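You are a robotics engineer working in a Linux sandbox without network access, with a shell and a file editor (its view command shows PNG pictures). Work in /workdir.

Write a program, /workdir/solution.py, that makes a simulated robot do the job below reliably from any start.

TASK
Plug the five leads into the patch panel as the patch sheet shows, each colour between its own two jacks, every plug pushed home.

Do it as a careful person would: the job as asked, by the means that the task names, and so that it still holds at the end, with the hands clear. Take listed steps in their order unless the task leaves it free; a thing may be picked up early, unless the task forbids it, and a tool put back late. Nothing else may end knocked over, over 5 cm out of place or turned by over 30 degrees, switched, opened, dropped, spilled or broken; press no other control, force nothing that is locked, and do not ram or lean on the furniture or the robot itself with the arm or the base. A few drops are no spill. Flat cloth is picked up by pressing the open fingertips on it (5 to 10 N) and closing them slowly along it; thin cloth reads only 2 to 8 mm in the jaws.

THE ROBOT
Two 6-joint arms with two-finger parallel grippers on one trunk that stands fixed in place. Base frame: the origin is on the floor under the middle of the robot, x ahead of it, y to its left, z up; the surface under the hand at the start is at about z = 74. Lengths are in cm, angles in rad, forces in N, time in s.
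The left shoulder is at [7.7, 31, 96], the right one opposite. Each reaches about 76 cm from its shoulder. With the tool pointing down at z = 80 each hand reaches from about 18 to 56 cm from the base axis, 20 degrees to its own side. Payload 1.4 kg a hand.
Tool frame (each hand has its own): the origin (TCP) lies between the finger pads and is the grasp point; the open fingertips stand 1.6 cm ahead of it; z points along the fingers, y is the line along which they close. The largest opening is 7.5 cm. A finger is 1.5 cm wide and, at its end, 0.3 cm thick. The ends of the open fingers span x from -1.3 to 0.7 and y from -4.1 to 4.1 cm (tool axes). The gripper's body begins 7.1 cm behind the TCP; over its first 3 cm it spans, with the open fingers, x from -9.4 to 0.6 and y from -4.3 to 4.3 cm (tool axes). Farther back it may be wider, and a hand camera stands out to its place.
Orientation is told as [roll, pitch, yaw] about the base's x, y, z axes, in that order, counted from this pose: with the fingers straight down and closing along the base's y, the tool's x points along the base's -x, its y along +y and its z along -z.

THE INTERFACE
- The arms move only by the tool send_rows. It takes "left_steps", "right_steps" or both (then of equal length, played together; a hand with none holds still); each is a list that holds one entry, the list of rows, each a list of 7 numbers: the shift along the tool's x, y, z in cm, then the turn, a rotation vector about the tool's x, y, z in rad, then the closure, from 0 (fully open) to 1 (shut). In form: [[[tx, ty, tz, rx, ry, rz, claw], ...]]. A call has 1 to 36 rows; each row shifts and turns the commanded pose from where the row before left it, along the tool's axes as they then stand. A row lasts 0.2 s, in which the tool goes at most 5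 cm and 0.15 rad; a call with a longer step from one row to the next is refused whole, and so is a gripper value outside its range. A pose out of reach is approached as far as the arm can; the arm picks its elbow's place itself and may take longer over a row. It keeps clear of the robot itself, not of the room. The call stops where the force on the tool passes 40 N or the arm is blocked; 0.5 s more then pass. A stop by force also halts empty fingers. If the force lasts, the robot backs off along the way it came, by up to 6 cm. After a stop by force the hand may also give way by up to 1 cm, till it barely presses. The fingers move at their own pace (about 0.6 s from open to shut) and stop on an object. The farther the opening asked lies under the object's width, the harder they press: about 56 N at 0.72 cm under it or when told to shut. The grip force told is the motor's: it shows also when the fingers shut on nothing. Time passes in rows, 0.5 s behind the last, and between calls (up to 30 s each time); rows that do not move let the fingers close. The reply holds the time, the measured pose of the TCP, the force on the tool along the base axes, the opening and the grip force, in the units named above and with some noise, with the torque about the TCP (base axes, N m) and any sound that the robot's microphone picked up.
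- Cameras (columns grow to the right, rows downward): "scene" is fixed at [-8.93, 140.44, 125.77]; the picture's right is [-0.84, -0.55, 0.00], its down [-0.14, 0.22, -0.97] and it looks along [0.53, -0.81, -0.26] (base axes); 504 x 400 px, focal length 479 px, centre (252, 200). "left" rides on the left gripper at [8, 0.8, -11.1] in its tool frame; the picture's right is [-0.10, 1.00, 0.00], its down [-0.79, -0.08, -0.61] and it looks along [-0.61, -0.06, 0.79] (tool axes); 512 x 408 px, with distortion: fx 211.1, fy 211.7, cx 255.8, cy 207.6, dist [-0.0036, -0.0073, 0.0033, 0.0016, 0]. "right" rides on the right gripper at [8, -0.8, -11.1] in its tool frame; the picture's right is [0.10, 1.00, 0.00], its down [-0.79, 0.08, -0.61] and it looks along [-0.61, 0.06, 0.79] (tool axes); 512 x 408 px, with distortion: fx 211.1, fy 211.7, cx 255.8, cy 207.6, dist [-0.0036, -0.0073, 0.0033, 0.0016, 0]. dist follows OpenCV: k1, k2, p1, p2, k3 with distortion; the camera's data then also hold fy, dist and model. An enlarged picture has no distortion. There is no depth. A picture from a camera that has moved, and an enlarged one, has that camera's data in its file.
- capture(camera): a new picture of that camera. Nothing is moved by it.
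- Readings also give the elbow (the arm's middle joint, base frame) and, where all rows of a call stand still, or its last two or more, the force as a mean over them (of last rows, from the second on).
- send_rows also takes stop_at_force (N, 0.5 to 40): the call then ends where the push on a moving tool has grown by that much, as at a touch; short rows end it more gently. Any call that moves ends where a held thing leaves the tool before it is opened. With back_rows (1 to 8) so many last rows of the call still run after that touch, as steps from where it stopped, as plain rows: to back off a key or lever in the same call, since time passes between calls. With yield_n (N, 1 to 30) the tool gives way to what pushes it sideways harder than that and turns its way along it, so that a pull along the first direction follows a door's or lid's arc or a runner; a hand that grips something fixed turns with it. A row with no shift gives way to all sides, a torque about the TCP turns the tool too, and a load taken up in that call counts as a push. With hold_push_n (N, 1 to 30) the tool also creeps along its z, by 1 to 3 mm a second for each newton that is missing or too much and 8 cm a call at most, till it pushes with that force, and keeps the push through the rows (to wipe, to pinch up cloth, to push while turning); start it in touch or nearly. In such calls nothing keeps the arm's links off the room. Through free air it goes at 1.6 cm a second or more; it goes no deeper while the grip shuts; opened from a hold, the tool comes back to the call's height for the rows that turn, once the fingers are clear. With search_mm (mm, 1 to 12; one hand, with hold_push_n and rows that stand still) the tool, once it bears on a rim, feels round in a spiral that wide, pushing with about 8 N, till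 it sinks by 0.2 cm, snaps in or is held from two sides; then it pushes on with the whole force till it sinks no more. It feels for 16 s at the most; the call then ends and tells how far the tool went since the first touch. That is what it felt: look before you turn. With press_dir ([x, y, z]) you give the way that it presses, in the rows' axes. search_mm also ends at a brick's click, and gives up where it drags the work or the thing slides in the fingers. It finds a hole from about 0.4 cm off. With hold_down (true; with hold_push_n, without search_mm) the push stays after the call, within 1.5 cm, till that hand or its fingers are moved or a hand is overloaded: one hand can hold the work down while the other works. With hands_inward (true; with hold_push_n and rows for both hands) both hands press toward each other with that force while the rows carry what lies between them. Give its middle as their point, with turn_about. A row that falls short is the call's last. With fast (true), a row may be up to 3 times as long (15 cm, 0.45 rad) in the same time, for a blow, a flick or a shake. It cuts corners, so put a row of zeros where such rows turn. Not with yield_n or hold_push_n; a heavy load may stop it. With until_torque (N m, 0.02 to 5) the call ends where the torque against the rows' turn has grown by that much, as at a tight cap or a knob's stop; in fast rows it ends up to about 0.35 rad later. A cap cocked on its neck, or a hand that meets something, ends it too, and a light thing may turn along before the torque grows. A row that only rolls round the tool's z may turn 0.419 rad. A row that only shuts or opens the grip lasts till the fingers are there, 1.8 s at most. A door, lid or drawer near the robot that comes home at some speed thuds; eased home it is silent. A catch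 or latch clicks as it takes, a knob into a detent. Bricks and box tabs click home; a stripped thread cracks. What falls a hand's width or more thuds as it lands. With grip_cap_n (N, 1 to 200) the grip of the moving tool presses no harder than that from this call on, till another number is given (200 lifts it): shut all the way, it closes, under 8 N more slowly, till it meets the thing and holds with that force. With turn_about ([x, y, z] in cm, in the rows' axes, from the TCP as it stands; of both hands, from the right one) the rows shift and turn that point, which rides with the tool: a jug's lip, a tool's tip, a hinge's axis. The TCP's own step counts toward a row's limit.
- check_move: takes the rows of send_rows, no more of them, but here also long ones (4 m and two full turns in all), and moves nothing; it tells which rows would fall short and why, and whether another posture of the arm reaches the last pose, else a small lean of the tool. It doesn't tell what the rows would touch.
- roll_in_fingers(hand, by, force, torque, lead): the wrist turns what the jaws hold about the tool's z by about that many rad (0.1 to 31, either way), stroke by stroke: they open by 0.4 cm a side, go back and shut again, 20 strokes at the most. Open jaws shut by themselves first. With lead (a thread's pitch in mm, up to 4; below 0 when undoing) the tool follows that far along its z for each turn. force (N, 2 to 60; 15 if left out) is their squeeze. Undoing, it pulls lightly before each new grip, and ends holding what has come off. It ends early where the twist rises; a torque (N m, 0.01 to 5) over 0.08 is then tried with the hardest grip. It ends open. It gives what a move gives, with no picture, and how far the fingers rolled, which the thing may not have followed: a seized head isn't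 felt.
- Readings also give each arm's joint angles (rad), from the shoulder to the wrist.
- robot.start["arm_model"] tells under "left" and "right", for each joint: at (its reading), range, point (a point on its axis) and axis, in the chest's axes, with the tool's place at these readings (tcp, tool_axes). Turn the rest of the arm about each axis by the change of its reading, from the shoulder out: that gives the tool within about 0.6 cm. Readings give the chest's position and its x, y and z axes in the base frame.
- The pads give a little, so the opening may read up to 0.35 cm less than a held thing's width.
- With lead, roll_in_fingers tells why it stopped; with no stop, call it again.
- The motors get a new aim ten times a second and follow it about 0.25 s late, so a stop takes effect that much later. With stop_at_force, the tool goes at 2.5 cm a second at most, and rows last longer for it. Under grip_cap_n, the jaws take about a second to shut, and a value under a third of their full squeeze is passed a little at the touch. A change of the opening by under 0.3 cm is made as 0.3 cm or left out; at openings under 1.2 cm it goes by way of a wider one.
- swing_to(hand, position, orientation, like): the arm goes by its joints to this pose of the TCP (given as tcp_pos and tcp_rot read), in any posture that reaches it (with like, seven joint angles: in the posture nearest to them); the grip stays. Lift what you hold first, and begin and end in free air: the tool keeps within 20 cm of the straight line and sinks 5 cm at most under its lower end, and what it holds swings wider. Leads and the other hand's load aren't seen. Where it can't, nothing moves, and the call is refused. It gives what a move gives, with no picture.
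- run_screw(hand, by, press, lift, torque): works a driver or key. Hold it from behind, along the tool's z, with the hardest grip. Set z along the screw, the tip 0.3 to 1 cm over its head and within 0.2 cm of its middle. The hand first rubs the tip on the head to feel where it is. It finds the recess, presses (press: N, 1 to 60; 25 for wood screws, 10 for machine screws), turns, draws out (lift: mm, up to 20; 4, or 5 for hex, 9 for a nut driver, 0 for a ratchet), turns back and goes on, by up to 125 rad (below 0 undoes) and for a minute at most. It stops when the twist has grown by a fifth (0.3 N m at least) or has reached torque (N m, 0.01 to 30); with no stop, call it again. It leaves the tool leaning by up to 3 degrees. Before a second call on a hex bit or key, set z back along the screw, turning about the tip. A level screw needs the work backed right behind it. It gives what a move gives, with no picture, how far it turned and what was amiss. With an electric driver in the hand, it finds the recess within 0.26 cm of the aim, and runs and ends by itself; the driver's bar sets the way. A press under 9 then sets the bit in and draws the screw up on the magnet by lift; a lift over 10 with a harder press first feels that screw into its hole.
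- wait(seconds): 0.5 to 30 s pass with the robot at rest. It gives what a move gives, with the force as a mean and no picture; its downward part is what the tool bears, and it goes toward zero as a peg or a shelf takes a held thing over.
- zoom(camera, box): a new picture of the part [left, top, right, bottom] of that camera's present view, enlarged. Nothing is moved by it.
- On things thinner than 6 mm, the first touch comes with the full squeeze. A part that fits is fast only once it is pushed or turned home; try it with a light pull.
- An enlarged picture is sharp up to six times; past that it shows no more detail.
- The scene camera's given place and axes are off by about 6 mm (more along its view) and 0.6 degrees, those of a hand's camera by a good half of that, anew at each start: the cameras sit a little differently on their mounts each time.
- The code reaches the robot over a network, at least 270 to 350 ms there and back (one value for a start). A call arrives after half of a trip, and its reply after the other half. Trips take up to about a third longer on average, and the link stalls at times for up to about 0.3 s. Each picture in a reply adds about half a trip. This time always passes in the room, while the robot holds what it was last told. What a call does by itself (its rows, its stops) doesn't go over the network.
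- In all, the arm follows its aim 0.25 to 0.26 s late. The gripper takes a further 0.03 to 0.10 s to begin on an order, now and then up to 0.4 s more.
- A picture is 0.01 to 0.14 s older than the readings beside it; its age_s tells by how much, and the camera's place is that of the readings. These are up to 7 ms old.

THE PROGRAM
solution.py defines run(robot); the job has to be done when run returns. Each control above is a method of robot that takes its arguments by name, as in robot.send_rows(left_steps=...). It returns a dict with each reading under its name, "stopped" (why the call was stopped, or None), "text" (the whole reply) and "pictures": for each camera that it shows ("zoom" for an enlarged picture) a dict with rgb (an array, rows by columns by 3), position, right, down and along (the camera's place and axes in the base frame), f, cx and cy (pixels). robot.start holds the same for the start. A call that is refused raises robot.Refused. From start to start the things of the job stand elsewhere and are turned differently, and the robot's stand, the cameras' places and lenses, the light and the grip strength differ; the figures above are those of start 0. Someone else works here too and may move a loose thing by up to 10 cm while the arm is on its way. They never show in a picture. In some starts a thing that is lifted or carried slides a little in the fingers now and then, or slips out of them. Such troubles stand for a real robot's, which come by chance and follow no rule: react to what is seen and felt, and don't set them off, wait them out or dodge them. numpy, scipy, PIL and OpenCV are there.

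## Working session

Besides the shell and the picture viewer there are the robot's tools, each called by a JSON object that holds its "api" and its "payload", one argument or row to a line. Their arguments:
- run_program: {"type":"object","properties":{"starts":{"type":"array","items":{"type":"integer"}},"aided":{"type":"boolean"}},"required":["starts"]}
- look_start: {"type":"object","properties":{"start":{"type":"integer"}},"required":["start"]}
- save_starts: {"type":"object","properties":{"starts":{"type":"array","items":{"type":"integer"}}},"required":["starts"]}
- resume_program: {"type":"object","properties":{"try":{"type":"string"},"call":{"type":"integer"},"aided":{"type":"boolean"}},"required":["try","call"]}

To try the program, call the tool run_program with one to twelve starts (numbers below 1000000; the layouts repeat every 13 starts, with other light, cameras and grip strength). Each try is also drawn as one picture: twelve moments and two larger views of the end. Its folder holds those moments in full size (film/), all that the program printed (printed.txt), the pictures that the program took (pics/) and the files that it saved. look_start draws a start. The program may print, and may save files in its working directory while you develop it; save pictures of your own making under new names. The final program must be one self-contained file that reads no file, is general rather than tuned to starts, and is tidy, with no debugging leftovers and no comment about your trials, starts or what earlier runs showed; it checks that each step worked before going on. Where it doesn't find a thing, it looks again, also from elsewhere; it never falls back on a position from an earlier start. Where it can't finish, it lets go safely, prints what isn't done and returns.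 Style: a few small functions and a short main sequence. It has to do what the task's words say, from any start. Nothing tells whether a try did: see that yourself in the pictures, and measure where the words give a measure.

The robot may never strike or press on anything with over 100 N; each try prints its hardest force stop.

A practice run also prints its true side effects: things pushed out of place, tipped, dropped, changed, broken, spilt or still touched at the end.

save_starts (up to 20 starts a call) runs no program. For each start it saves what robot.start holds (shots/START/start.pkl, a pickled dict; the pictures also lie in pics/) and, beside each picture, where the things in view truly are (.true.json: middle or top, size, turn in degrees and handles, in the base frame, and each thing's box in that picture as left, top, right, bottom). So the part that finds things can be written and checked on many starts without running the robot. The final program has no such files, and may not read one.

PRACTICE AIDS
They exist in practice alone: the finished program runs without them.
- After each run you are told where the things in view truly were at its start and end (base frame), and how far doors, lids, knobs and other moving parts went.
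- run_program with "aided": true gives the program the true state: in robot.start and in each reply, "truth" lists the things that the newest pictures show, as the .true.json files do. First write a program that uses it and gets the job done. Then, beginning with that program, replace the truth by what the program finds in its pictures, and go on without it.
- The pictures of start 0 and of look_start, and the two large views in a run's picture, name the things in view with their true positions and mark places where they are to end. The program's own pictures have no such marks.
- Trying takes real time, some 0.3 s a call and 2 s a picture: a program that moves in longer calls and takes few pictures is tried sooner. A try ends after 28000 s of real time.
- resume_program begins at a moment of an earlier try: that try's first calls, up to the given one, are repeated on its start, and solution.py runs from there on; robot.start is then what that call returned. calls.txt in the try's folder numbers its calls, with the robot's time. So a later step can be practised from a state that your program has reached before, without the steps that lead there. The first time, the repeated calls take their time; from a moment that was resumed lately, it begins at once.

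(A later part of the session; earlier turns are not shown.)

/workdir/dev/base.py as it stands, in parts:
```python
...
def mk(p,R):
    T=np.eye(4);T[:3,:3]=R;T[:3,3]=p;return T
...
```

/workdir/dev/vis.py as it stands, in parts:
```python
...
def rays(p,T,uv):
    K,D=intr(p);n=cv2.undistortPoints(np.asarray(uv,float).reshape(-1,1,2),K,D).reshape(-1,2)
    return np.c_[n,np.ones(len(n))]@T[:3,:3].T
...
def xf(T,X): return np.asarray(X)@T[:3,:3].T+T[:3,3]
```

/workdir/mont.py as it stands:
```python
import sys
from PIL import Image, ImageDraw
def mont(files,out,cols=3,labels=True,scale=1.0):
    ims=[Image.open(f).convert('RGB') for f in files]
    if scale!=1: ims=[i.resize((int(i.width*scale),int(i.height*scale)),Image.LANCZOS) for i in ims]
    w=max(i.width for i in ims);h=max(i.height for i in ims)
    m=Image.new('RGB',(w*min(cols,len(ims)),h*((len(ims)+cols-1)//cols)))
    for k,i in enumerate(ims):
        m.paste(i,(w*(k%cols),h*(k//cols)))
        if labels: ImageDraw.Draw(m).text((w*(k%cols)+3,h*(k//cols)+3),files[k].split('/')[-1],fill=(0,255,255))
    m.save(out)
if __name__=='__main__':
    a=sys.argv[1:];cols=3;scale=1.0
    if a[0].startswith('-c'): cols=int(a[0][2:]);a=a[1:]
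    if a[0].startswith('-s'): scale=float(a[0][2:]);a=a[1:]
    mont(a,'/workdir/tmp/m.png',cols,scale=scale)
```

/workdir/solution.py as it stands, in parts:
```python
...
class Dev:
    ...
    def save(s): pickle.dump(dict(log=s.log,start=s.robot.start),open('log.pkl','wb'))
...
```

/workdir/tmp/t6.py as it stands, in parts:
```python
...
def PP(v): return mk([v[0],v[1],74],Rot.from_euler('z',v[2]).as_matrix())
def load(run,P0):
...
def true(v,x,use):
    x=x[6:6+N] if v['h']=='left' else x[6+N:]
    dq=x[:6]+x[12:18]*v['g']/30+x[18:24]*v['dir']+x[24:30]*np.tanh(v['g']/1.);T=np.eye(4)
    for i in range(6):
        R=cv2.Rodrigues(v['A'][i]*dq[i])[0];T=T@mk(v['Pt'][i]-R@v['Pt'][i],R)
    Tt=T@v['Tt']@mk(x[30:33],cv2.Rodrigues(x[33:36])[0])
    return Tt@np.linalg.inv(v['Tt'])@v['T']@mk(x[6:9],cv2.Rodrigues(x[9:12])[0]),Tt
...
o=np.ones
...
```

View /workdir/tmp/a.png

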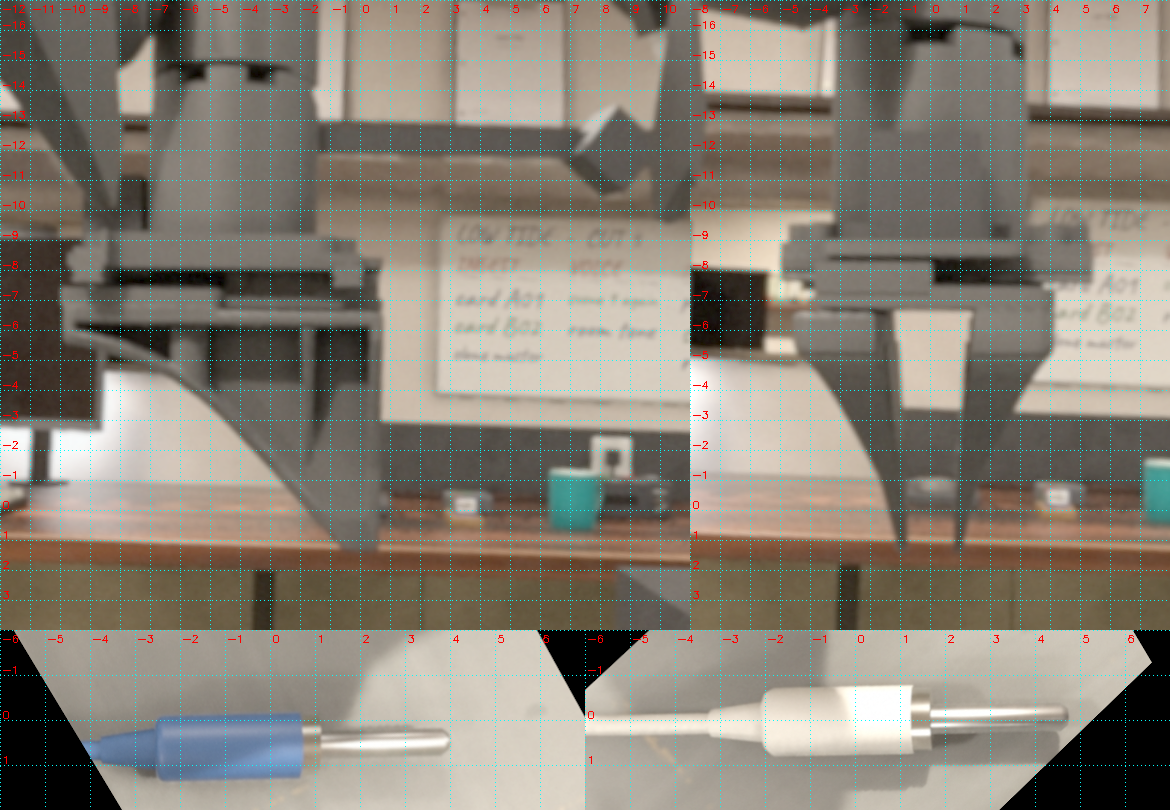

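```bash
cd /workdir
cat > dev/core.py <<'EOF'
import cv2
import numpy as np
from scipy.optimize import least_squares
from scipy.spatial.transform import Rotation

HANDS = ("left", "right")
TABLE = 74.0
UP = np.array([0.0, 0.0, 1.0])
JOINTS = [0, 1, 3, 4, 5, 6]
JACKS = np.array([[0, 19.25 - 7 * i, 7.0] for i in range(6)] + [[0, 15.75 - 7 * i, 3.6] for i in range(6)])
FINGERTIP = np.array([0.6, 0.0, 1.6])


def turn(vector):
    return cv2.Rodrigues(np.array(vector, float))[0]


def turn_of(matrix):
    return Rotation.from_matrix(matrix).as_rotvec()


def frame(origin, axes=np.eye(3)):
    pose = np.eye(4)
    pose[:3, :3], pose[:3, 3] = axes, origin
    return pose


def apply(pose, points):
    return np.asarray(points, float) @ pose[:3, :3].T + pose[:3, 3]


def wrap(angle):
    return (angle + np.pi) % (2 * np.pi) - np.pi


def heading(yaw):
    return np.array([np.cos(yaw), np.sin(yaw), 0.0])


def tool_axes(roll, pitch, yaw):
    return Rotation.from_euler("xyz", [roll, pitch, yaw]).as_matrix() @ np.diag([-1.0, 1.0, -1.0])


def tool_pose(spot):
    """A spot is [x, y, z, roll, pitch, yaw] of the TCP."""
    return frame(spot[:3], tool_axes(*spot[3:]))


def spot_of(pose):
    return np.r_[pose[:3, 3], Rotation.from_matrix(pose[:3, :3] @ np.diag([-1.0, 1.0, -1.0])).as_euler("xyz")]


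def camera_pose(picture):
    axes = np.array([picture["right"], picture["down"], picture["along"]]).T
    return frame(picture["position"], Rotation.from_matrix(axes).as_matrix())


class View:
    """An undistorted picture with the pose of its camera."""

    def __init__(self, picture, arm):
        self.rgb, self.arm, self.joints = picture["rgb"], arm, arm.joints
        self.f, self.centre = picture["f"], np.array([picture["cx"], picture["cy"]]) - 0.5
        self.read_tool = camera_pose(picture) @ np.linalg.inv(arm.mount)
        self.slack = np.linalg.inv(arm.forward(self.joints)[0]) @ self.read_tool
        self.place(arm.error)

    def place(self, error):
        self.tool = self.arm.forward(self.joints + error[:6])[0] @ self.slack
        self.pose = self.tool @ self.arm.mount @ frame(error[6:9], turn(error[9:]))

    def project(self, points):
        local = (np.asarray(points, float) - self.pose[:3, 3]) @ self.pose[:3, :3]
        return self.f * local[..., :2] / np.maximum(local[..., 2:], 1e-2) + self.centre

    def sample(self, points, image=None):
        uv = np.clip(self.project(points), -9, 9999).astype(np.float32)
        return cv2.remap(self.rgb if image is None else image, uv[..., 0], uv[..., 1], cv2.INTER_LINEAR)


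class Arm:
    """One arm: its kinematics, the errors of its joints and camera, and its moves in true coordinates."""

    def __init__(self, robot, side):
        self.robot, self.side, self.sign = robot, side, 1 if side == "left" else -1
        model = robot.start["arm_model"][side]
        chest = frame(robot.start["chest position"], np.array(robot.start["chest axes"]).T)
        self.zero, self.limits = np.array(model["at"])[JOINTS], np.array(model["range"])[JOINTS]
        self.points = apply(chest, np.array(model["point"])[JOINTS])
        self.axes = np.array(model["axis"])[JOINTS] @ chest[:3, :3].T
        self.axes /= np.linalg.norm(self.axes, axis=1)[:, None]
        self.home = chest @ frame(model["tcp"], Rotation.from_matrix(np.array(model["tool_axes"]).T).as_matrix())
        self.error, self.opening = np.zeros(12), 7.5
        self.note(robot.start)
        self.command = self.read
        self.mount = np.linalg.inv(self.read) @ camera_pose(robot.start["pictures"][side])
        self.lens = robot.start["pictures"][side]

    def note(self, reply):
        self.reply = reply
        self.read = tool_pose(np.r_[reply[self.side + "_tcp_pos"], reply[self.side + "_tcp_rot"]])
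        self.joints = np.array(reply[self.side + "_joint angles"])[JOINTS]
        self.width = reply[self.side + "_gripper_width"]
        self.force = np.array(reply[self.side + "_force"])

    def forward(self, joints):
        pose, axes, points = np.eye(4), [], []
        for axis, point, angle in zip(self.axes, self.points, joints - self.zero):
            axes.append(pose[:3, :3] @ axis)
            points.append(pose[:3, :3] @ point + pose[:3, 3])
            step = turn(axis * angle)
            pose = pose @ frame(point - step @ point, step)
        return pose @ self.home, np.array(axes), np.array(points)

    def solve(self, pose, joints=None, margin=0.03):
        """The joint readings that put the true tool at this pose, or None."""
        joints = self.joints if joints is None else joints
        for _ in range(30):
            now, axes, points = self.forward(joints + self.error[:6])
            miss = np.r_[pose[:3, 3] - now[:3, 3], 20 * cv2.Rodrigues(pose[:3, :3] @ now[:3, :3].T)[0].ravel()]
            if np.linalg.norm(miss) < 0.01:
                return joints
            jacobian = np.vstack([np.cross(axes, now[:3, 3] - points).T, 20 * axes.T])
            step = np.linalg.solve(jacobian.T @ jacobian + 0.3 * np.eye(6), jacobian.T @ miss)
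            joints = joints + step / max(1, np.abs(step).max() / 0.5)
            joints = np.clip(joints, self.limits[:, 0] + margin, self.limits[:, 1] - margin)
        return None

    def pose(self):
        slack = np.linalg.inv(self.forward(self.joints)[0]) @ self.read
        return self.forward(self.joints + self.error[:6])[0] @ slack

    def spot(self):
        return spot_of(self.pose())

    def trace(self, spots, start=None, step=3.5):
        """Poses to command along straight legs through these spots, or None if one is out of reach."""
        here, joints, poses = self.spot() if start is None else start, self.joints, []
        for spot in spots:
            leg = np.array(spot, float) - here
            count = int(max(np.linalg.norm(leg[:3]) / step, np.linalg.norm(leg[3:]) / 0.11)) + 1
            for i in range(count):
                joints = self.solve(tool_pose(here + leg * (i + 1) / count), joints)
                if joints is None:
                    return None
                poses.append(self.forward(joints)[0])
            here = here + leg
        return poses

    def rows(self, poses):
        rows, last = [], self.command
        for pose in poses:
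            step = np.linalg.inv(last) @ pose
            spin = turn_of(step[:3, :3])
            count = int(max(np.linalg.norm(step[:3, 3]) / 4.9, np.linalg.norm(spin) / 0.145)) + 1
            for i in range(count):
                shift = turn(-spin * i / count) @ step[:3, 3] / count
                rows.append([float(v) for v in (*shift, *spin / count, 1 - self.opening / 7.5)])
            last = pose
        return rows

    def send(self, poses, **options):
        """Command these poses; False if the arm was stopped or fell short."""
        rows = self.rows(poses)
        for first in range(0, len(rows), 36):
            self.note(self.robot.send_rows(**{self.side + "_steps": [rows[first:first + 36]]}, **options))
            if self.reply["stopped"] or "out of reach" in self.reply["text"] or "now the measured" in self.reply["text"]:
                self.command = self.read
                return False
        self.command = poses[-1]
        return True

    def move(self, *spots, step=3.5, **options):
        poses = self.trace(spots, step=step)
        return poses is not None and self.send(poses, **options)

    def settle(self, pose, tolerance=0.07, tries=5):
        """Work off what friction leaves between the tool and this pose."""
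        for _ in range(tries):
            step = np.linalg.inv(self.pose()) @ pose
            spin = turn_of(step[:3, :3])
            if np.linalg.norm(step[:3, 3]) < tolerance and np.linalg.norm(spin) < 0.02:
                return True
            self.send([self.command @ frame(step[:3, 3], turn(spin))])
        return False

    def grip(self, opening):
        self.opening = opening
        self.send([self.command] * 2)

    def look(self, points=None, margin=0):
        """A picture of the whole view, or enlarged round these points."""
        height, width = self.lens["rgb"].shape[:2]
        box = [0, 0, width, height]
        if points is not None:
            pose = self.pose() @ self.mount @ frame(self.error[6:9], turn(self.error[9:]))
            local = apply(np.linalg.inv(pose), np.atleast_2d(points))
            uv = self.lens["f"] * local[:, :2] / np.maximum(local[:, 2:], 1) + [self.lens["cx"], self.lens["cy"]]
            half = np.clip((np.ptp(uv, axis=0) / 2 + margin) / [width, height], 1 / 12, 0.5).max() * np.array([width, height])
            middle = np.clip((uv.min(0) + uv.max(0)) / 2, half, [width, height] - half)
            box = [*middle - half, *middle + half]
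        reply = self.robot.zoom(camera=self.side, box=[int(round(v)) for v in box])
        return View(reply["pictures"]["zoom"], self)


def peaks(score, radius, least):
    """Local maxima as (column, row, score), finer than a pixel."""
    found = []
    tops = (score == cv2.dilate(score, np.ones((2 * radius + 1,) * 2))) & (score > least)
    for y, x in zip(*np.nonzero(tops[1:-1, 1:-1])):
        row, column = score[y + 1, x:x + 3], score[y:y + 3, x + 1]
        shift = [(v[2] - v[0]) / (2 * (2 * v[1] - v[0] - v[2]) + 1e-9) for v in (row, column)]
        found.append([x + 1 + shift[0], y + 1 + shift[1], row[1]])
    return np.array(found).reshape(-1, 3)


def ring_places(view, panel, reach=(34, 14), cell=0.1, least=0.75):
    """Places (y, z) on the panel's plane where the picture shows a jack's ring."""
    ys, zs = np.arange(-reach[0], reach[0], cell), 5.3 + np.arange(-reach[1], reach[1], cell)
    grid = np.stack(np.broadcast_arrays(0.0, ys[None], zs[:, None]), -1)
    blue = view.sample(apply(panel, grid))[..., 2].astype(np.float32)
    half = round(1.4 / cell)
    radius = np.hypot(*np.mgrid[-half:half + 1, -half:half + 1]) * cell
    ring = cv2.GaussianBlur(((radius < 1.0) & (radius > 0.35)).astype(np.float32), (0, 0), 0.12 / cell)
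    found = peaks(cv2.matchTemplate(blue, ring, cv2.TM_CCOEFF_NORMED), half // 2, least)
    return (found[:, :2] + half) * cell + [ys[0], zs[0]]


def match_pattern(pattern, places, scales=(0.75, 1.3), shift=99.0):
    """Pairs (pattern index, place index) of the best fit of the jacks' pattern among these places."""
    best, best_score = [], 0
    model, seen = pattern @ [1, 1j], places @ [1, 1j]
    full = np.c_[pattern, np.ones(len(pattern))]
    for a, b in np.ndindex(len(seen), len(seen)):
        ratio = (seen[a] - seen[b]) / (model[0] - model[1])
        if not scales[0] < abs(ratio) < scales[1] or abs(np.angle(ratio)) > 0.25:
            continue
        for i in range(len(model)):
            guess = seen[a] + ratio * (model - model[i])
            for gate in (1.2, 1.0, 0.8):
                gaps = np.abs(guess[:, None] - seen)
                hit = np.flatnonzero(gaps.min(1) < gate * abs(ratio))
                if np.linalg.matrix_rank(full[hit]) == 3 and len(hit) > 3:
                    guess = full @ np.linalg.lstsq(full[hit], seen[gaps[hit].argmin(1)], rcond=None)[0]
            moved = abs((guess - model)[hit].mean()) if len(hit) else np.inf
            score = len(hit) - 0.01 * moved
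            if moved < shift and score > best_score:
                best, best_score = list(zip(hit, gaps[hit].argmin(1))), score
    return best


def sight_jacks(view, panel, shift):
    """The jacks seen in a picture, as indices and pixels."""
    places = ring_places(view, panel)
    pairs = np.array(match_pattern(JACKS[:, 1:], places, shift=shift), int).reshape(-1, 2)
    return pairs[:, 0], view.project(apply(panel, np.insert(places[pairs[:, 1]], 0, 0, axis=1)))


def panel_frame(x, y, yaw):
    return frame([x, y, TABLE], turn(UP * yaw))


def calibrate(arms, sightings, panel):
    """Fit both arms' joint and camera errors and the panel's pose to the sightings of the jacks."""
    spread = np.tile(np.r_[0.035, 0.02, 0.015, 0.04, 0.04, 0.04, [0.3] * 3, [0.006] * 3], 2)

    def misses(values):
        jacks, out = apply(panel_frame(*values[24:]), JACKS), [values[:24] / spread]
        for view, indices, pixels in sightings:
            view.place(values[:12] if view.arm is arms[0] else values[12:24])
            out.append((view.project(jacks[indices]) - pixels).ravel() / view.f / 0.002)
        return np.concatenate(out)

    first = np.r_[arms[0].error, arms[1].error, panel[:2, 3], np.arctan2(panel[1, 0], panel[0, 0])]
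    fit = least_squares(misses, first, loss="soft_l1", x_scale=np.r_[spread, 1, 1, 0.03], max_nfev=25)
    arms[0].error, arms[1].error = fit.x[:12], fit.x[12:24]
    print('calib', np.median(np.abs(fit.fun[24:])), np.degrees(fit.x[:6]).round(2), fit.x[6:9].round(2), np.degrees(fit.x[12:18]).round(2), fit.x[18:21].round(2), fit.x[24:].round(3))
    return panel_frame(*fit.x[24:])
EOF
cat > dev/dbg.py <<'EOF'
import pickle
from PIL import Image
np.set_printoptions(precision=2, suppress=True, linewidth=200)
LOG=[]
def keep(view,tag,**k):
    LOG.append(dict(tag=tag,rgb=view.rgb,f=view.f,centre=view.centre,pose=view.pose,tool=view.tool,side=view.arm.side,joints=view.joints,read_tool=view.read_tool,error=view.arm.error,mount=view.arm.mount,**k))
    Image.fromarray(view.rgb).save('d%03d_%s.png'%(len(LOG)-1,tag))
def dump(): pickle.dump(LOG,open('log.pkl','wb'))
def extra(r): return {k:v for k,v in r.items() if not k.startswith(('left_','right_','chest','head','left joints','right joints')) and k not in('text','pictures','truth')}
EOF
cat > dev/e4.py <<'EOF'
def park(a): a.move([26,a.sign*46,100,0,-.3,0])
def calib(robot,arms):
    for a in arms: park(a)
    panel=panel_frame(48,8,0);S=[]
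    for a in arms:
        s=a.sign
        for k,(x,y,z,r,p,w) in enumerate([(34,2,94,0,-.6,0),(38,0,86,0,-.75,0),(38,14,88,-.2,-.7,-.5),(36,-8,88,.2,-.7,.45),(38,8,97,.3,-.4,0),(38,-4,97,-.3,-.4,0),(33,20,96,0,-.5,-.6),(41,10,82,0,-.7,0)]):
            ok=a.move([x,panel[1,3]+s*y,z,s*r,p,s*w])
            v=a.look();i,px=sight_jacks(v,panel,99 if not S else 4.5);print(a.side,k,ok,len(i),extra(a.reply));keep(v,'cal',i=i,px=px)
            if len(i)>5:
                S.append((v,i,px))
                if k<2: panel=calibrate(arms,S,panel)
        panel=calibrate(arms,S,panel)
        a.move([36,panel[1,3]+s*10,95,0,-.5,0]);park(a)
    return panel
def plugs(robot,col):
    r=robot.capture(camera='scene')
    return [t for t in r['truth'] if t['name']==col+' jack plug']
def run(robot):
    arms=[Arm(robot,h) for h in HANDS];L,R=arms
    panel=calib(robot,arms)
    P=-.7
    t=min(plugs(robot,'green'),key=lambda t:-t['centre'][1]);yaw=np.radians(t['yaw']+90);print(t)
    G=np.array([.1,0,1.0])  # grip point in tool
    a=L;Rt=tool_axes(0,P,yaw)
    g=np.array(t['centre'])-1.3*heading(yaw);g[2]=0
    tcp=g-Rt@G;tcp[2]=TABLE+.1-(Rt@FINGERTIP)[2];spot=np.r_[tcp,0,P,yaw]
    a.opening=3.6
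    print(a.move(spot+[0,0,12,0,0,0],spot+[0,0,3,0,0,0]),a.settle(tool_pose(spot+[0,0,3,0,0,0])),a.spot()-spot)
    keep(a.look(g+[0,0,74.7],45),'above')
    T=a.command.copy()
    a.send([frame([0,0,-.5*i])@T for i in range(1,9)],stop_at_force=4);print(a.spot()-spot,a.force,extra(a.reply))
    keep(a.look(g+[0,0,74.7],30),'down')
    a.grip(0);print(a.spot()-spot,a.force,a.width,a.reply['left_finger_force'])
    keep(a.look(g+[0,0,74.7],30),'shut')
    held=np.linalg.inv(a.pose())@frame(np.r_[g[:2],74.75],turn(UP*yaw))
    held[1,3]=0
    a.move(spot+[0,0,8,0,0,0]);keep(a.look(apply(a.pose(),G),30),'lift')
    def at(j,gap): return panel@frame(JACKS[j]-[5.2+gap,0,0])@np.linalg.inv(held)
    s=spot_of(at(6,1.5))
    print(a.move([36,tcp[1],84,0,P,0],[36,s[1],84,0,P,0],s-[4,0,0,0,0,0],s,step=2.5),extra(a.reply))
    for i in range(5):
        print('err',(np.linalg.inv(at(6,1.5))@a.pose())[:3,3],np.degrees(a.spot()-s)[3:]);a.settle(at(6,1.5),tries=1,tolerance=.02)
    keep(a.look(),'prewide');keep(a.look(apply(a.pose(),G),30),'pre')
    print(R.move([38,s[1]-17,88,0,-.75,1.3]));keep(R.look(apply(panel,JACKS[6])-[3,0,0],60),'side')
    T=a.command.copy()
    a.send([frame(panel[:3,0]*.25*i)@T for i in range(1,13)],stop_at_force=5);print(a.spot()-s,a.force,extra(a.reply))
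    keep(R.look(apply(panel,JACKS[6])-[3,0,0],60),'side2')
    d=a.command[:3,:3].T@panel[:3,0]
    a.send([a.command]*10,hold_push_n=25,search_mm=4,press_dir=[float(v) for v in d]);print(a.spot()-s,a.force,extra(a.reply));print(a.reply['text'])
    keep(R.look(apply(panel,JACKS[6])-[3,0,0],60),'side3');keep(a.look(apply(a.pose(),G),30),'in')
    a.command=a.read;a.grip(0);a.grip(2.5);print(a.spot()-s)
    a.move(a.spot()+[-3,0,3,0,0,0],a.spot()+[-6,0,12,0,0,0])
    keep(R.look(apply(panel,JACKS[6])-[3,0,0],60),'side4');keep(R.look(),'side5');print(plugs(robot,'green'))
    dump()
EOF
cat dev/core.py dev/dbg.py dev/e4.py > solution.py
```

```text
(no output)
```

{"api": "run_program", "payload": {
  "starts": [2],
  "aided": true
}}

```text
start 2: the program ran to its end; ended at 121 s after 71 calls; force stops 0; side effects: none; picture: runs/006_start2/film.png
truly, at the start (base frame, cm): red patch lead middle [28.9, -23.9, 74.3]; red jack plug middle [43.1, -21.4, 74.7], turned -89.0 degrees; red jack plug middle [43.1, -26.2, 74.7], turned -89.0 degrees; yellow patch lead middle [46.0, -42.7, 74.2]; yellow jack plug middle [56.0, -32.3, 74.7], turned -53.0 degrees; yellow jack plug middle [58.9, -36.2, 74.7], turned -53.0 degrees; green patch lead middle [44.7, 43.8, 74.3]; green jack plug middle [59.0, 45.4, 74.7], turned -93.0 degrees; green jack plug middle [58.7, 40.6, 74.7], turned -93.0 degrees; blue patch lead middle [26.7, 32.4, 74.3]; blue jack plug middle [38.6, 40.5, 74.7], turned -65.0 degrees; blue jack plug middle [40.6, 36.2, 74.7], turned -65.0 degrees; white patch lead middle [36.9, 0.6, 74.3]; white jack plug middle [26.3, 10.3, 74.7], turned 38.0 degrees; white jack plug middle [30.0, 13.3, 74.7], turned 38.0 degrees
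truly, at the end (base frame, cm): red patch lead middle [28.9, -23.9, 74.3]; red jack plug middle [43.1, -21.4, 74.7], turned -89.0 degrees; red jack plug middle [43.1, -26.2, 74.7], turned -89.0 degrees; yellow jack plug middle [56.0, -32.3, 74.7], turned -53.0 degrees; green patch lead middle [44.7, 43.8, 74.3]; green jack plug middle [59.0, 45.4, 74.7], turned -93.0 degrees; green jack plug middle [58.7, 40.6, 74.7], turned -93.0 degrees; blue patch lead middle [26.7, 32.4, 74.3]; blue jack plug middle [38.6, 40.6, 74.7], turned -65.0 degrees; blue jack plug middle [40.6, 36.2, 74.7], turned -65.0 degrees; white patch lead middle [36.9, 0.6, 74.3]; white jack plug middle [26.3, 10.3, 74.7], turned 38.0 degrees; white jack plug middle [30.0, 13.3, 74.7], turned 38.0 degrees; patch sheet middle [74.3, 9.3, 92.3], turned -86.0 degrees
  0.74  0.07  3.12  0.65  0.24] [0.02 0.73 0.26] [47.52  7.46 -0.03]
{'name': 'green jack plug', 'centre': [59.0, 45.4, 74.7], 'size': [1.5, 1.5, 7.8], 'yaw': -93.0, 'tilt': 90, 'foot_top_z': [74.0, 75.5]}
True False [-0.   -0.03  2.89 -0.    0.   -0.  ]
[ 0.1   0.06  0.23  0.   -0.01 -0.  ] [-1.   0.2  0.2] {'stopped': "stopped in row 8 (left hand): the force on the tool changed by as much as was asked; the commanded pose now lies on the row's line, as far along as the tool got", 'time_s': 70.8, 'stopped in row 8 (left hand)': "the force on the tool changed by as much as was asked; the commanded pose now lies on the row's line, as far along as the tool got"}
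[ 0.09  0.04  0.22  0.   -0.01 -0.  ] [-0.2  0.7 -1. ] 0.0 44.7
True {'stopped': None, 'time_s': 81.4}
err [ 0.08 -0.3  -0.33] [-0.37 -0.15  0.45]
err [ 0.15  0.09 -0.04] [ 0.29  0.2  -0.22]
err [-0.    0.08  0.06] [ 0.3   0.21 -0.17]
err [-0.05 -0.    0.05] [ 0.01  0.1  -0.05]
err [-0.06 -0.    0.04] [ 0.01  0.1  -0.05]
True
[ 3.04 -0.18  0.13 -0.01 -0.01  0.01] [-1.3  0.5  0.1] {'stopped': None, 'time_s': 96.2}
[ 5.   -0.66  0.94 -0.06  0.19  0.04] [-10.    1.   -2.2] {'stopped': None, 'time_s': 112.6, 'the left tool went since the first touch': [-0.84, -0.43, 0.86]}
time_s: 112.6
left_tcp_pos: [45.91, 24.02, 80.46]
left_tcp_rot: [-0.007, -0.534, 0.007]
left_force: [-10.0, 1.0, -2.2]
left_mean force: [-9.1, 0.96, 4.41]
left_ft_torque: [0.01, -0.35, 0.06]
left_gripper_width: 0.0
left_finger_force: 44.2
left_joint angles: [0.166, 0.429, 0.0, 2.1, 0.084, 1.651, 0.148]
left_elbow: [18.78, 27.89, 120.01]
right_tcp_pos: [38.2, 7.83, 89.56]
right_tcp_rot: [-0.058, -0.815, 1.369]
right_force: [-1.2, -1.0, -0.6]
right_mean force: [-1.18, -1.26, 0.12]
right_ft_torque: [-0.02, -0.05, -0.02]
right_gripper_width: 7.5
right_finger_force: 0.2
right_joint angles: [0.78, 0.445, 0.0, 1.785, 0.164, 1.208, -0.421]
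right_elbow: [15.5, -20.58, 119.78]
left joints allow a turn about the tool's z of: [2.269, -1.92]
the left tool went since the first touch: [-0.84, -0.43, 0.86]
chest position: [-0.01, -0.01, 96.0]
chest axes: [[1.0, 0.0, 0.0001], [0.0, 1.0, 0.0], [-0.0001, 0.0, 1.0]]
head pan, tilt: [0.035, 1.077]
[ 4.92 -1.65  1.05 -0.09  0.19  0.03]
[{'name': 'green jack plug', 'centre': [59.0, 45.4, 74.7], 'size': [1.5, 1.5, 7.8], 'yaw': -93.0, 'tilt': 90, 'foot_top_z': [74.0, 75.5]}, {'name': 'green jack plug', 'centre': [58.7, 40.6, 74.7], 'size': [1.5, 1.5, 7.8], 'yaw': -93.0, 'tilt': 90, 'foot_top_z': [74.0, 75.5]}]
```

```bash
cd /workdir/runs/006_start2; head -28 printed.txt | cut -c1-220; python3 ../../mont.py d000*.png d016*.png d017*.png d018*.png d022*.png d024*.png
```

```text
left 0 True 12 {'stopped': None, 'time_s': 6.0}
calib 0.0961399409007486 [-0.   -0.11 -0.07  0.32 -1.75  0.52] [ 0.    0.03 -0.01] [0. 0. 0. 0. 0. 0.] [-0. -0.  0.] [47.89  8.52 -0.01]
left 1 True 12 {'stopped': None, 'time_s': 8.3}
calib 0.2775397288985679 [ 0.    0.13 -0.01  0.61 -1.38  1.41] [ 0.01  0.16 -0.07] [ 0.  0. -0.  0. -0.  0.] [-0. -0.  0.] [47.88  8.84  0.  ]
left 2 True 12 {'stopped': None, 'time_s': 11.2}
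left 3 True 11 {'stopped': None, 'time_s': 14.9}
left 4 True 12 {'stopped': None, 'time_s': 17.6}
left 5 True 12 {'stopped': None, 'time_s': 20.4}
left 6 True 11 {'stopped': None, 'time_s': 23.4}
left 7 True 11 {'stopped': None, 'time_s': 26.3}
calib 0.6902316778075152 [-0.    1.55 -0.73  0.01 -2.6   0.94] [-0.34  1.14 -0.22] [-0.  0. -0.  0. -0. -0.] [ 0. -0. -0.] [47.77  7.84 -0.01]
right 0 True 12 {'stopped': None, 'time_s': 36.1}
calib 0.6038461467695447 [ 0.43  1.55 -0.73  0.01 -2.6   0.94] [-0.34  1.14 -0.22] [-1.63  0.36  0.17  2.15  0.77 -0.88] [-0.01  0.02  0.03] [47.6   7.53 -0.02]
right 1 True 12 {'stopped': None, 'time_s': 38.6}
calib 0.4996822813798519 [ 0.47  1.55 -0.73  0.01 -2.6   0.94] [-0.34  1.14 -0.22] [-1.47  0.1   0.48  2.19  0.8  -0.68] [-0.    0.07  0.17] [47.59  7.5  -0.02]
right 2 True 12 {'stopped': None, 'time_s': 41.5}
right 3 False 12 {'stopped': None, 'time_s': 41.5}
right 4 False 12 {'stopped': None, 'time_s': 41.5}
right 5 True 12 {'stopped': None, 'time_s': 45.7}
right 6 True 9 {'stopped': None, 'time_s': 48.7}
right 7 True 10 {'stopped': None, 'time_s': 51.6}
calib 0.4938410881181605 [ 0.68  1.58 -0.7  -0.01 -2.57  0.79] [-0.2   1.18 -0.22] [-1.42  0.74  0.07  3.12  0.65  0.24] [0.02 0.73 0.26] [47.52  7.46 -0.03]
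{'name': 'green jack plug', 'centre': [59.0, 45.4, 74.7], 'size': [1.5, 1.5, 7.8], 'yaw': -93.0, 'tilt': 90, 'foot_top_z': [74.0, 75.5]}
True False [-0.   -0.03  2.89 -0.    0.   -0.  ]
[ 0.1   0.06  0.23  0.   -0.01 -0.  ] [-1.   0.2  0.2] {'stopped': "stopped in row 8 (left hand): the force on the tool changed by as much as was asked; the commanded pose now lies on the row's line, as far along as the 
[ 0.09  0.04  0.22  0.   -0.01 -0.  ] [-0.2  0.7 -1. ] 0.0 44.7
True {'stopped': None, 'time_s': 81.4}
err [ 0.08 -0.3  -0.33] [-0.37 -0.15  0.45]
```

View /workdir/tmp/m.png

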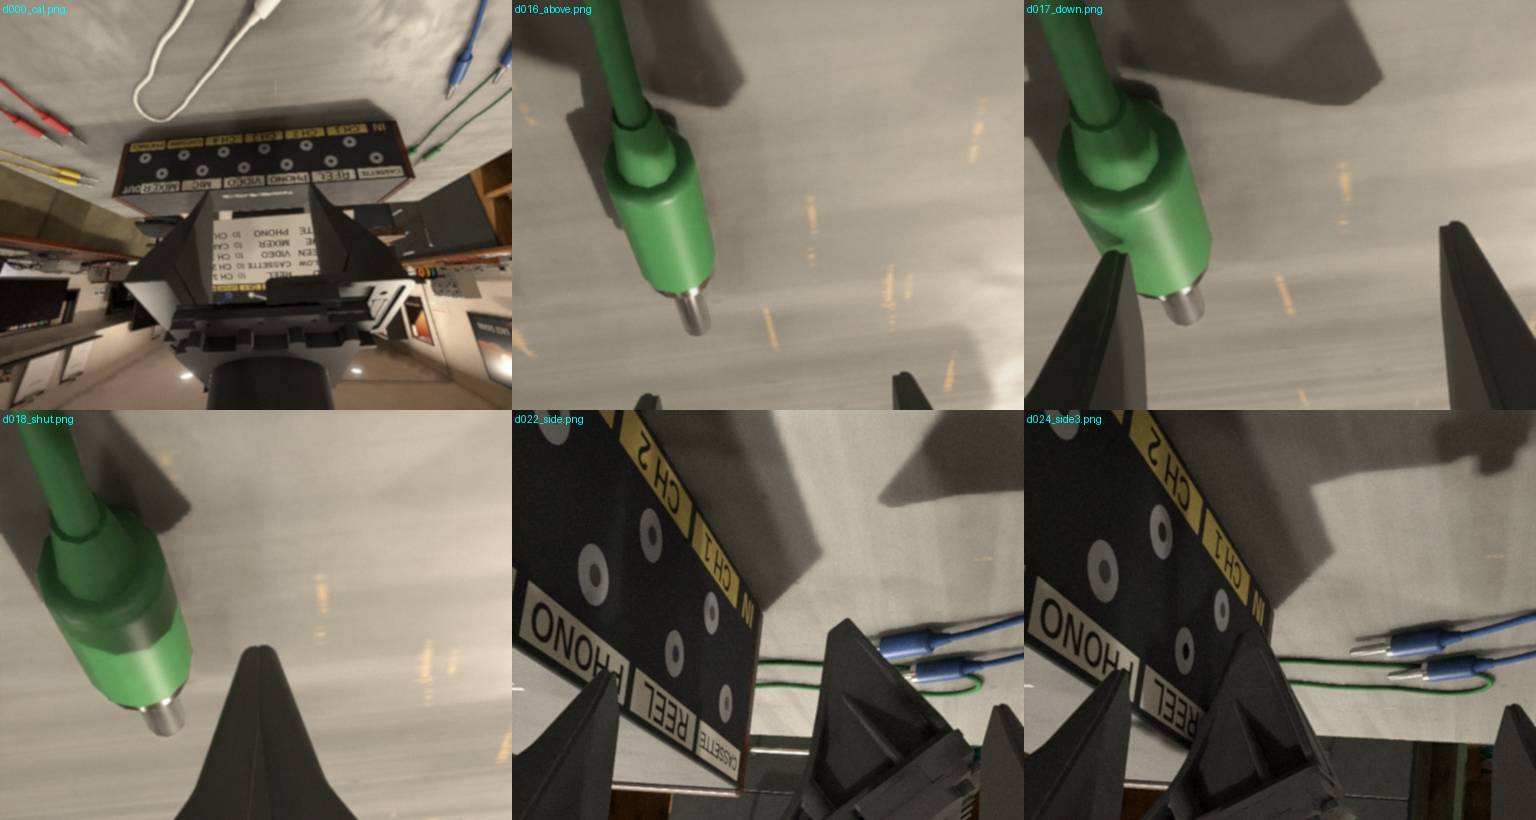

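```bash
cd /workdir; cat > tmp/t8.py <<'EOF'
exec(open('dev/core.py').read())
import pickle,json
from PIL import Image
np.set_printoptions(precision=2,suppress=True,linewidth=200)
# fingertips in start pictures vs nominal
ims=[]
for s in range(13):
    S=pickle.load(open(f'shots/{s}/start.pkl','rb'));row=[]
    for h in HANDS:
        p=S['pictures'][h];M=np.linalg.inv(tool_pose(np.r_[S[h+'_tcp_pos'],S[h+'_tcp_rot']]))@camera_pose(p)
        if s<4: print(h,M[:3,3],np.degrees(turn_of(M[:3,:3])))
        for sg in(-1,1):
            c=apply(np.linalg.inv(M),[.6,sg*3.85,1.6]);uv=c[:2]/c[2]*211.3+[255.3,207.1]
            x,y=int(uv[0])-20,int(uv[1])-16
            im=cv2.resize(p['rgb'][y:y+32,x:x+40],None,fx=3,fy=3,interpolation=cv2.INTER_CUBIC);cv2.circle(im,(int((uv[0]-x+.5)*3),int((uv[1]-y+.5)*3)),2,(255,0,0),-1);row.append(im)
    ims.append(np.vstack(row))
Image.fromarray(np.hstack(ims)).save('tmp/a.png')
L=pickle.load(open('runs/006_start2/log.pkl','rb'))
for e in L[16:19]: print(e['tag'],spot_of(e['read_tool']),spot_of(e['tool']))
# scene camera anchored with truth
S=pickle.load(open('shots/2/start.pkl','rb'));p=S['pictures']['scene'];T=camera_pose(p)
for t in json.load(open('shots/2/pics/000_scene.true.json'))['things']:
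    if 'plug' in t['name']:
        c=apply(np.linalg.inv(T),t['centre']);b=t['box'];print(t['name'],c[:2]/c[2]*p['f']+[252,200],(b[0]+b[2])/2,(b[1]+b[3])/2)
EOF
python3 tmp/t8.py
```

```text
left [  8.04   0.89 -10.95] [-28.42 -31.47  91.92]
right [  8.14  -0.83 -11.08] [-30.52 -27.75  81.22]
left [  8.05   0.85 -10.99] [-28.32 -31.25  91.83]
right [  8.06  -0.8  -10.99] [-30.46 -27.6   81.11]
left [  8.1    0.85 -10.98] [-28.53 -31.44  91.8 ]
right [  8.12  -0.84 -11.05] [-30.66 -27.73  81.11]
left [  8.04   0.89 -11.02] [-28.43 -31.4   91.86]
right [  8.1   -0.78 -11.04] [-30.61 -27.68  81.18]
above [56.72 46.84 79.57  0.06 -0.7  -0.06] [57.08 45.45 78.65 -0.   -0.7  -0.05]
down [56.88 46.94 76.92  0.06 -0.71 -0.07] [57.18 45.53 75.98  0.   -0.71 -0.05]
shut [56.86 46.92 76.9   0.06 -0.7  -0.07] [57.16 45.51 75.96  0.   -0.71 -0.05]
red jack plug [311.88 198.61] 310.5 200.0
red jack plug [324.43 198.98] 323.0 200.5
yellow jack plug [335.46 171.89] 334.0 173.5
yellow jack plug [343.83 166.46] 342.0 168.5
green jack plug [149.96 161.01] 149.5 161.0
green jack plug [161.04 161.88] 160.5 162.5
blue jack plug [149.03 204.17] 148.0 204.5
blue jack plug [161.52 199.87] 161.0 200.5
white jack plug [225.57 238.01] 224.0 239.0
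white jack plug [218.16 227.8 ] 216.5 228.5
```

View /workdir/tmp/a.png

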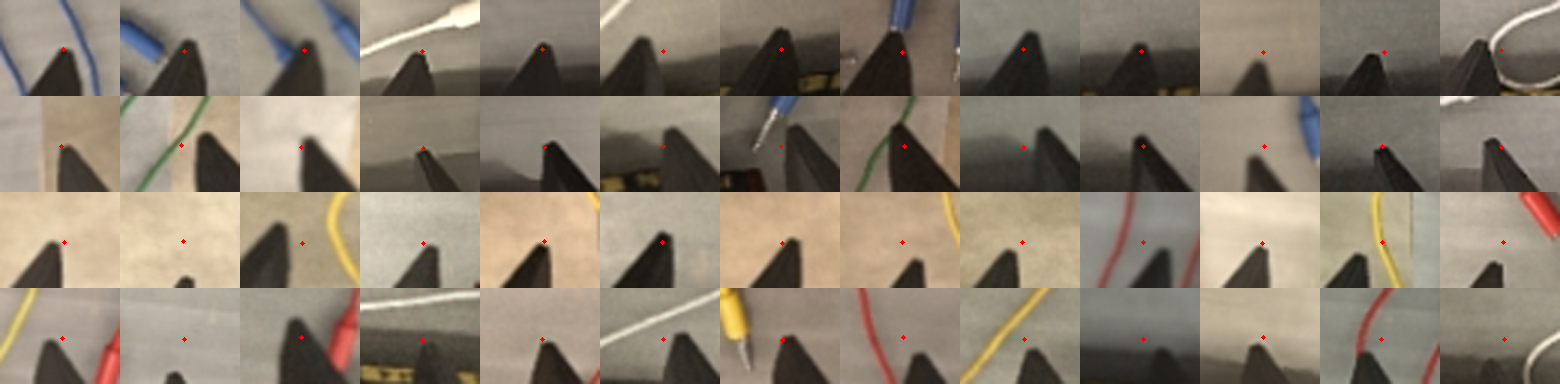

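```bash
cd /workdir; cat > tmp/t9.py <<'EOF'
exec(open('tmp/t6.py').read().split("if __name__")[0])
def run(name,P0,fixP):
    V=load(name,P0)
    x=fit(V,P0,np.r_[.02*o(3),.05*o(3),.3*o(3),.006*o(3),0*o(24)]) 
    W=[]
    for v in V:
        if len(v['uv'])==0: continue
        T=true(v,x,0)[0];X=jacks(x);d=rays(v['p'],T,v['uv']);n=PP(x)[:3,0];Q=T[:3,3]+d*(((X[0]-T[:3,3])@n)/(d@n))[:,None]
        D=np.linalg.norm(Q[:,None]-X[None],axis=2);i=[k for k in range(12) if D[:,k].min()<.6]
        if len(i): v['i']=i;v['uv']=v['uv'][D[:,i].argmin(0)];W.append(v)
    return W
import os
if not os.path.exists('tmp/W.pkl'):
    pickle.dump({n:run(n,P,0) for n,P in(('004_start2',[47.7,9.3,0]),('004_start0',[47.7,6,0]),('004_start7',[47.7,5.5,0]))},open('tmp/W.pkl','wb'))
WW=pickle.load(open('tmp/W.pkl','rb'))
def model(v,y,kind):
    dq=y[:6]+y[12:18]*v['dir'];T=np.eye(4)
    for i in range(6):
        R=cv2.Rodrigues(v['A'][i]*dq[i])[0];T=T@mk(v['Pt'][i]-R@v['Pt'][i],R)
    Tt=T@v['Tt']
    if kind=='tool': Tt=Tt@mk(y[18:21],np.eye(3))
    if kind=='world': Tt[:3,3]+=y[18:21]
    if kind=='both': Tt=Tt@mk(y[18:21],np.eye(3));Tt[:3,3]+=y[21:24]
    if kind=='abouttcp':
        d=sum(y[18+i]*np.cross(v['A'][i],v['Tt'][:3,3]-v['Pt'][i])*.03 for i in range(6));Tt[:3,3]+=d
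    if kind=='axial':
        d=sum(y[18+i]*v['A'][i] for i in range(6));Tt[:3,3]+=d
    return Tt@np.linalg.inv(v['Tt'])@v['T']@mk(y[6:9],cv2.Rodrigues(y[9:12])[0]),Tt
if __name__=='__main__':
  W=WW['004_start2'];X=xf(PP([48.1,8.85,0]),JACKS)
  for h in('left','right'):
    Vh=[v for v in W if v['h']==h]
    for kind in('none','tool','world','both','abouttcp','axial'):
        sig=np.r_[.04*o(6),.3*o(3),.006*o(3),.002*o(6),1.5*o(6)]
        s=least_squares(lambda y:np.concatenate([(project(v['p'],model(v,y,kind)[0],X[v['i']])-v['uv']).ravel()/.3 for v in Vh]+[y/sig]),np.zeros(24),loss='soft_l1',x_scale=sig,max_nfev=20);y=s.x
        E=np.array([model(v,y,kind)[1][:3,3]-v['Tt'][:3,3] for v in Vh])
        print(h,kind,'cost %.0f'%s.cost,'dq',np.degrees(y[:6]),'cam',y[6:9],np.degrees(y[9:12]),'ex',y[18:],'tcp',E.mean(0),E.std(0))
EOF
python3 tmp/t9.py | tail -12
```

```text
left none cost 154 dq [-0.71  0.24  0.37 -0.62 -2.38  0.64] cam [ 0.04  0.53 -0.28] [0.08 0.39 0.13] ex [0. 0. 0. 0. 0. 0.] tcp [-0.09 -0.27 -0.32] [0.14 0.11 0.12]
left tool cost 152 dq [-0.72  0.25  0.37 -0.62 -2.38  0.66] cam [-0.01  0.01  0.02] [0.09 0.38 0.14] ex [-0.23  0.02 -0.56  0.    0.    0.  ] tcp [-0.09 -0.32  0.27] [0.15 0.12 0.12]
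left world cost 108 dq [-0.62  0.99  0.24 -0.83 -2.41  0.79] cam [-0.1   0.56 -0.31] [0.21 0.32 0.18] ex [0.11 0.21 0.44 0.   0.   0.  ] tcp [ 0.04 -0.13 -0.21] [0.21 0.11 0.17]
left both cost 106 dq [-0.61  1.    0.23 -0.83 -2.41  0.75] cam [0.   0.02 0.  ] [0.21 0.35 0.14] ex [-0.23 -0.14 -0.59  0.11  0.22  0.43] tcp [-0.01 -0.31  0.39] [0.2  0.11 0.19]
left abouttcp cost 135 dq [-0.8   1.9   3.66 -5.46 -2.5   0.52] cam [-0.05  0.47 -0.23] [0.05 0.47 0.15] ex [ 0.2  -1.07 -1.74  2.42  0.49  0.02] tcp [-0.05 -0.22 -0.24] [0.12 0.09 0.12]
left axial cost 115 dq [-0.74  0.84  0.4  -0.89 -2.39  0.63] cam [-0.01  0.12  0.26] [0.16 0.36 0.1 ] ex [-0.45  0.02  0.02  0.02  0.05  0.63] tcp [-0.27 -0.21  0.41] [0.18 0.11 0.16]
right none cost 415 dq [-0.46  1.44 -1.26  3.    1.66 -0.41] cam [0.17 0.83 0.76] [0.5  0.57 0.28] ex [0. 0. 0. 0. 0. 0.] tcp [ 0.18 -1.18 -0.58] [0.2  0.14 0.15]
right tool cost 412 dq [-0.46  1.44 -1.25  2.99  1.65 -0.51] cam [0.05 0.04 0.01] [0.51 0.51 0.36] ex [-1.07  0.25  0.1   0.    0.    0.  ] tcp [ 1.14 -0.77 -0.32] [0.24 0.23 0.17]
right world cost 173 dq [ 0.35  1.19 -0.28  2.89  0.87  0.14] cam [0.17 0.51 0.33] [-0.14  0.25  0.24] ex [ 1.43 -0.07  0.22  0.    0.    0.  ] tcp [ 0.69 -1.07 -0.63] [0.15 0.15 0.15]
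right both cost 172 dq [ 0.35  1.19 -0.28  2.89  0.87  0.07] cam [ 0.01  0.02 -0.02] [-0.14  0.2   0.3 ] ex [-0.59  0.23 -0.02  1.43 -0.07  0.22] tcp [ 1.18 -0.76 -0.42] [0.16 0.17 0.12]
right abouttcp cost 313 dq [ 1.02 -0.3   0.66  3.31  0.91  1.07] cam [0.19 0.53 0.4 ] [ 0.03 -0.13 -0.1 ] ex [-1.17  1.03 -1.08 -0.66  0.24  1.05] tcp [ 0.58 -0.89 -0.56] [0.25 0.11 0.13]
right axial cost 323 dq [ 0.2   1.23 -1.64  3.92  0.84  0.03] cam [0.42 0.12 1.2 ] [-0.03  0.15  0.09] ex [-0.24 -0.35 -0.35 -0.35 -0.19 -0.78] tcp [ 0.2  -1.39  0.22] [0.21 0.12 0.14]
```

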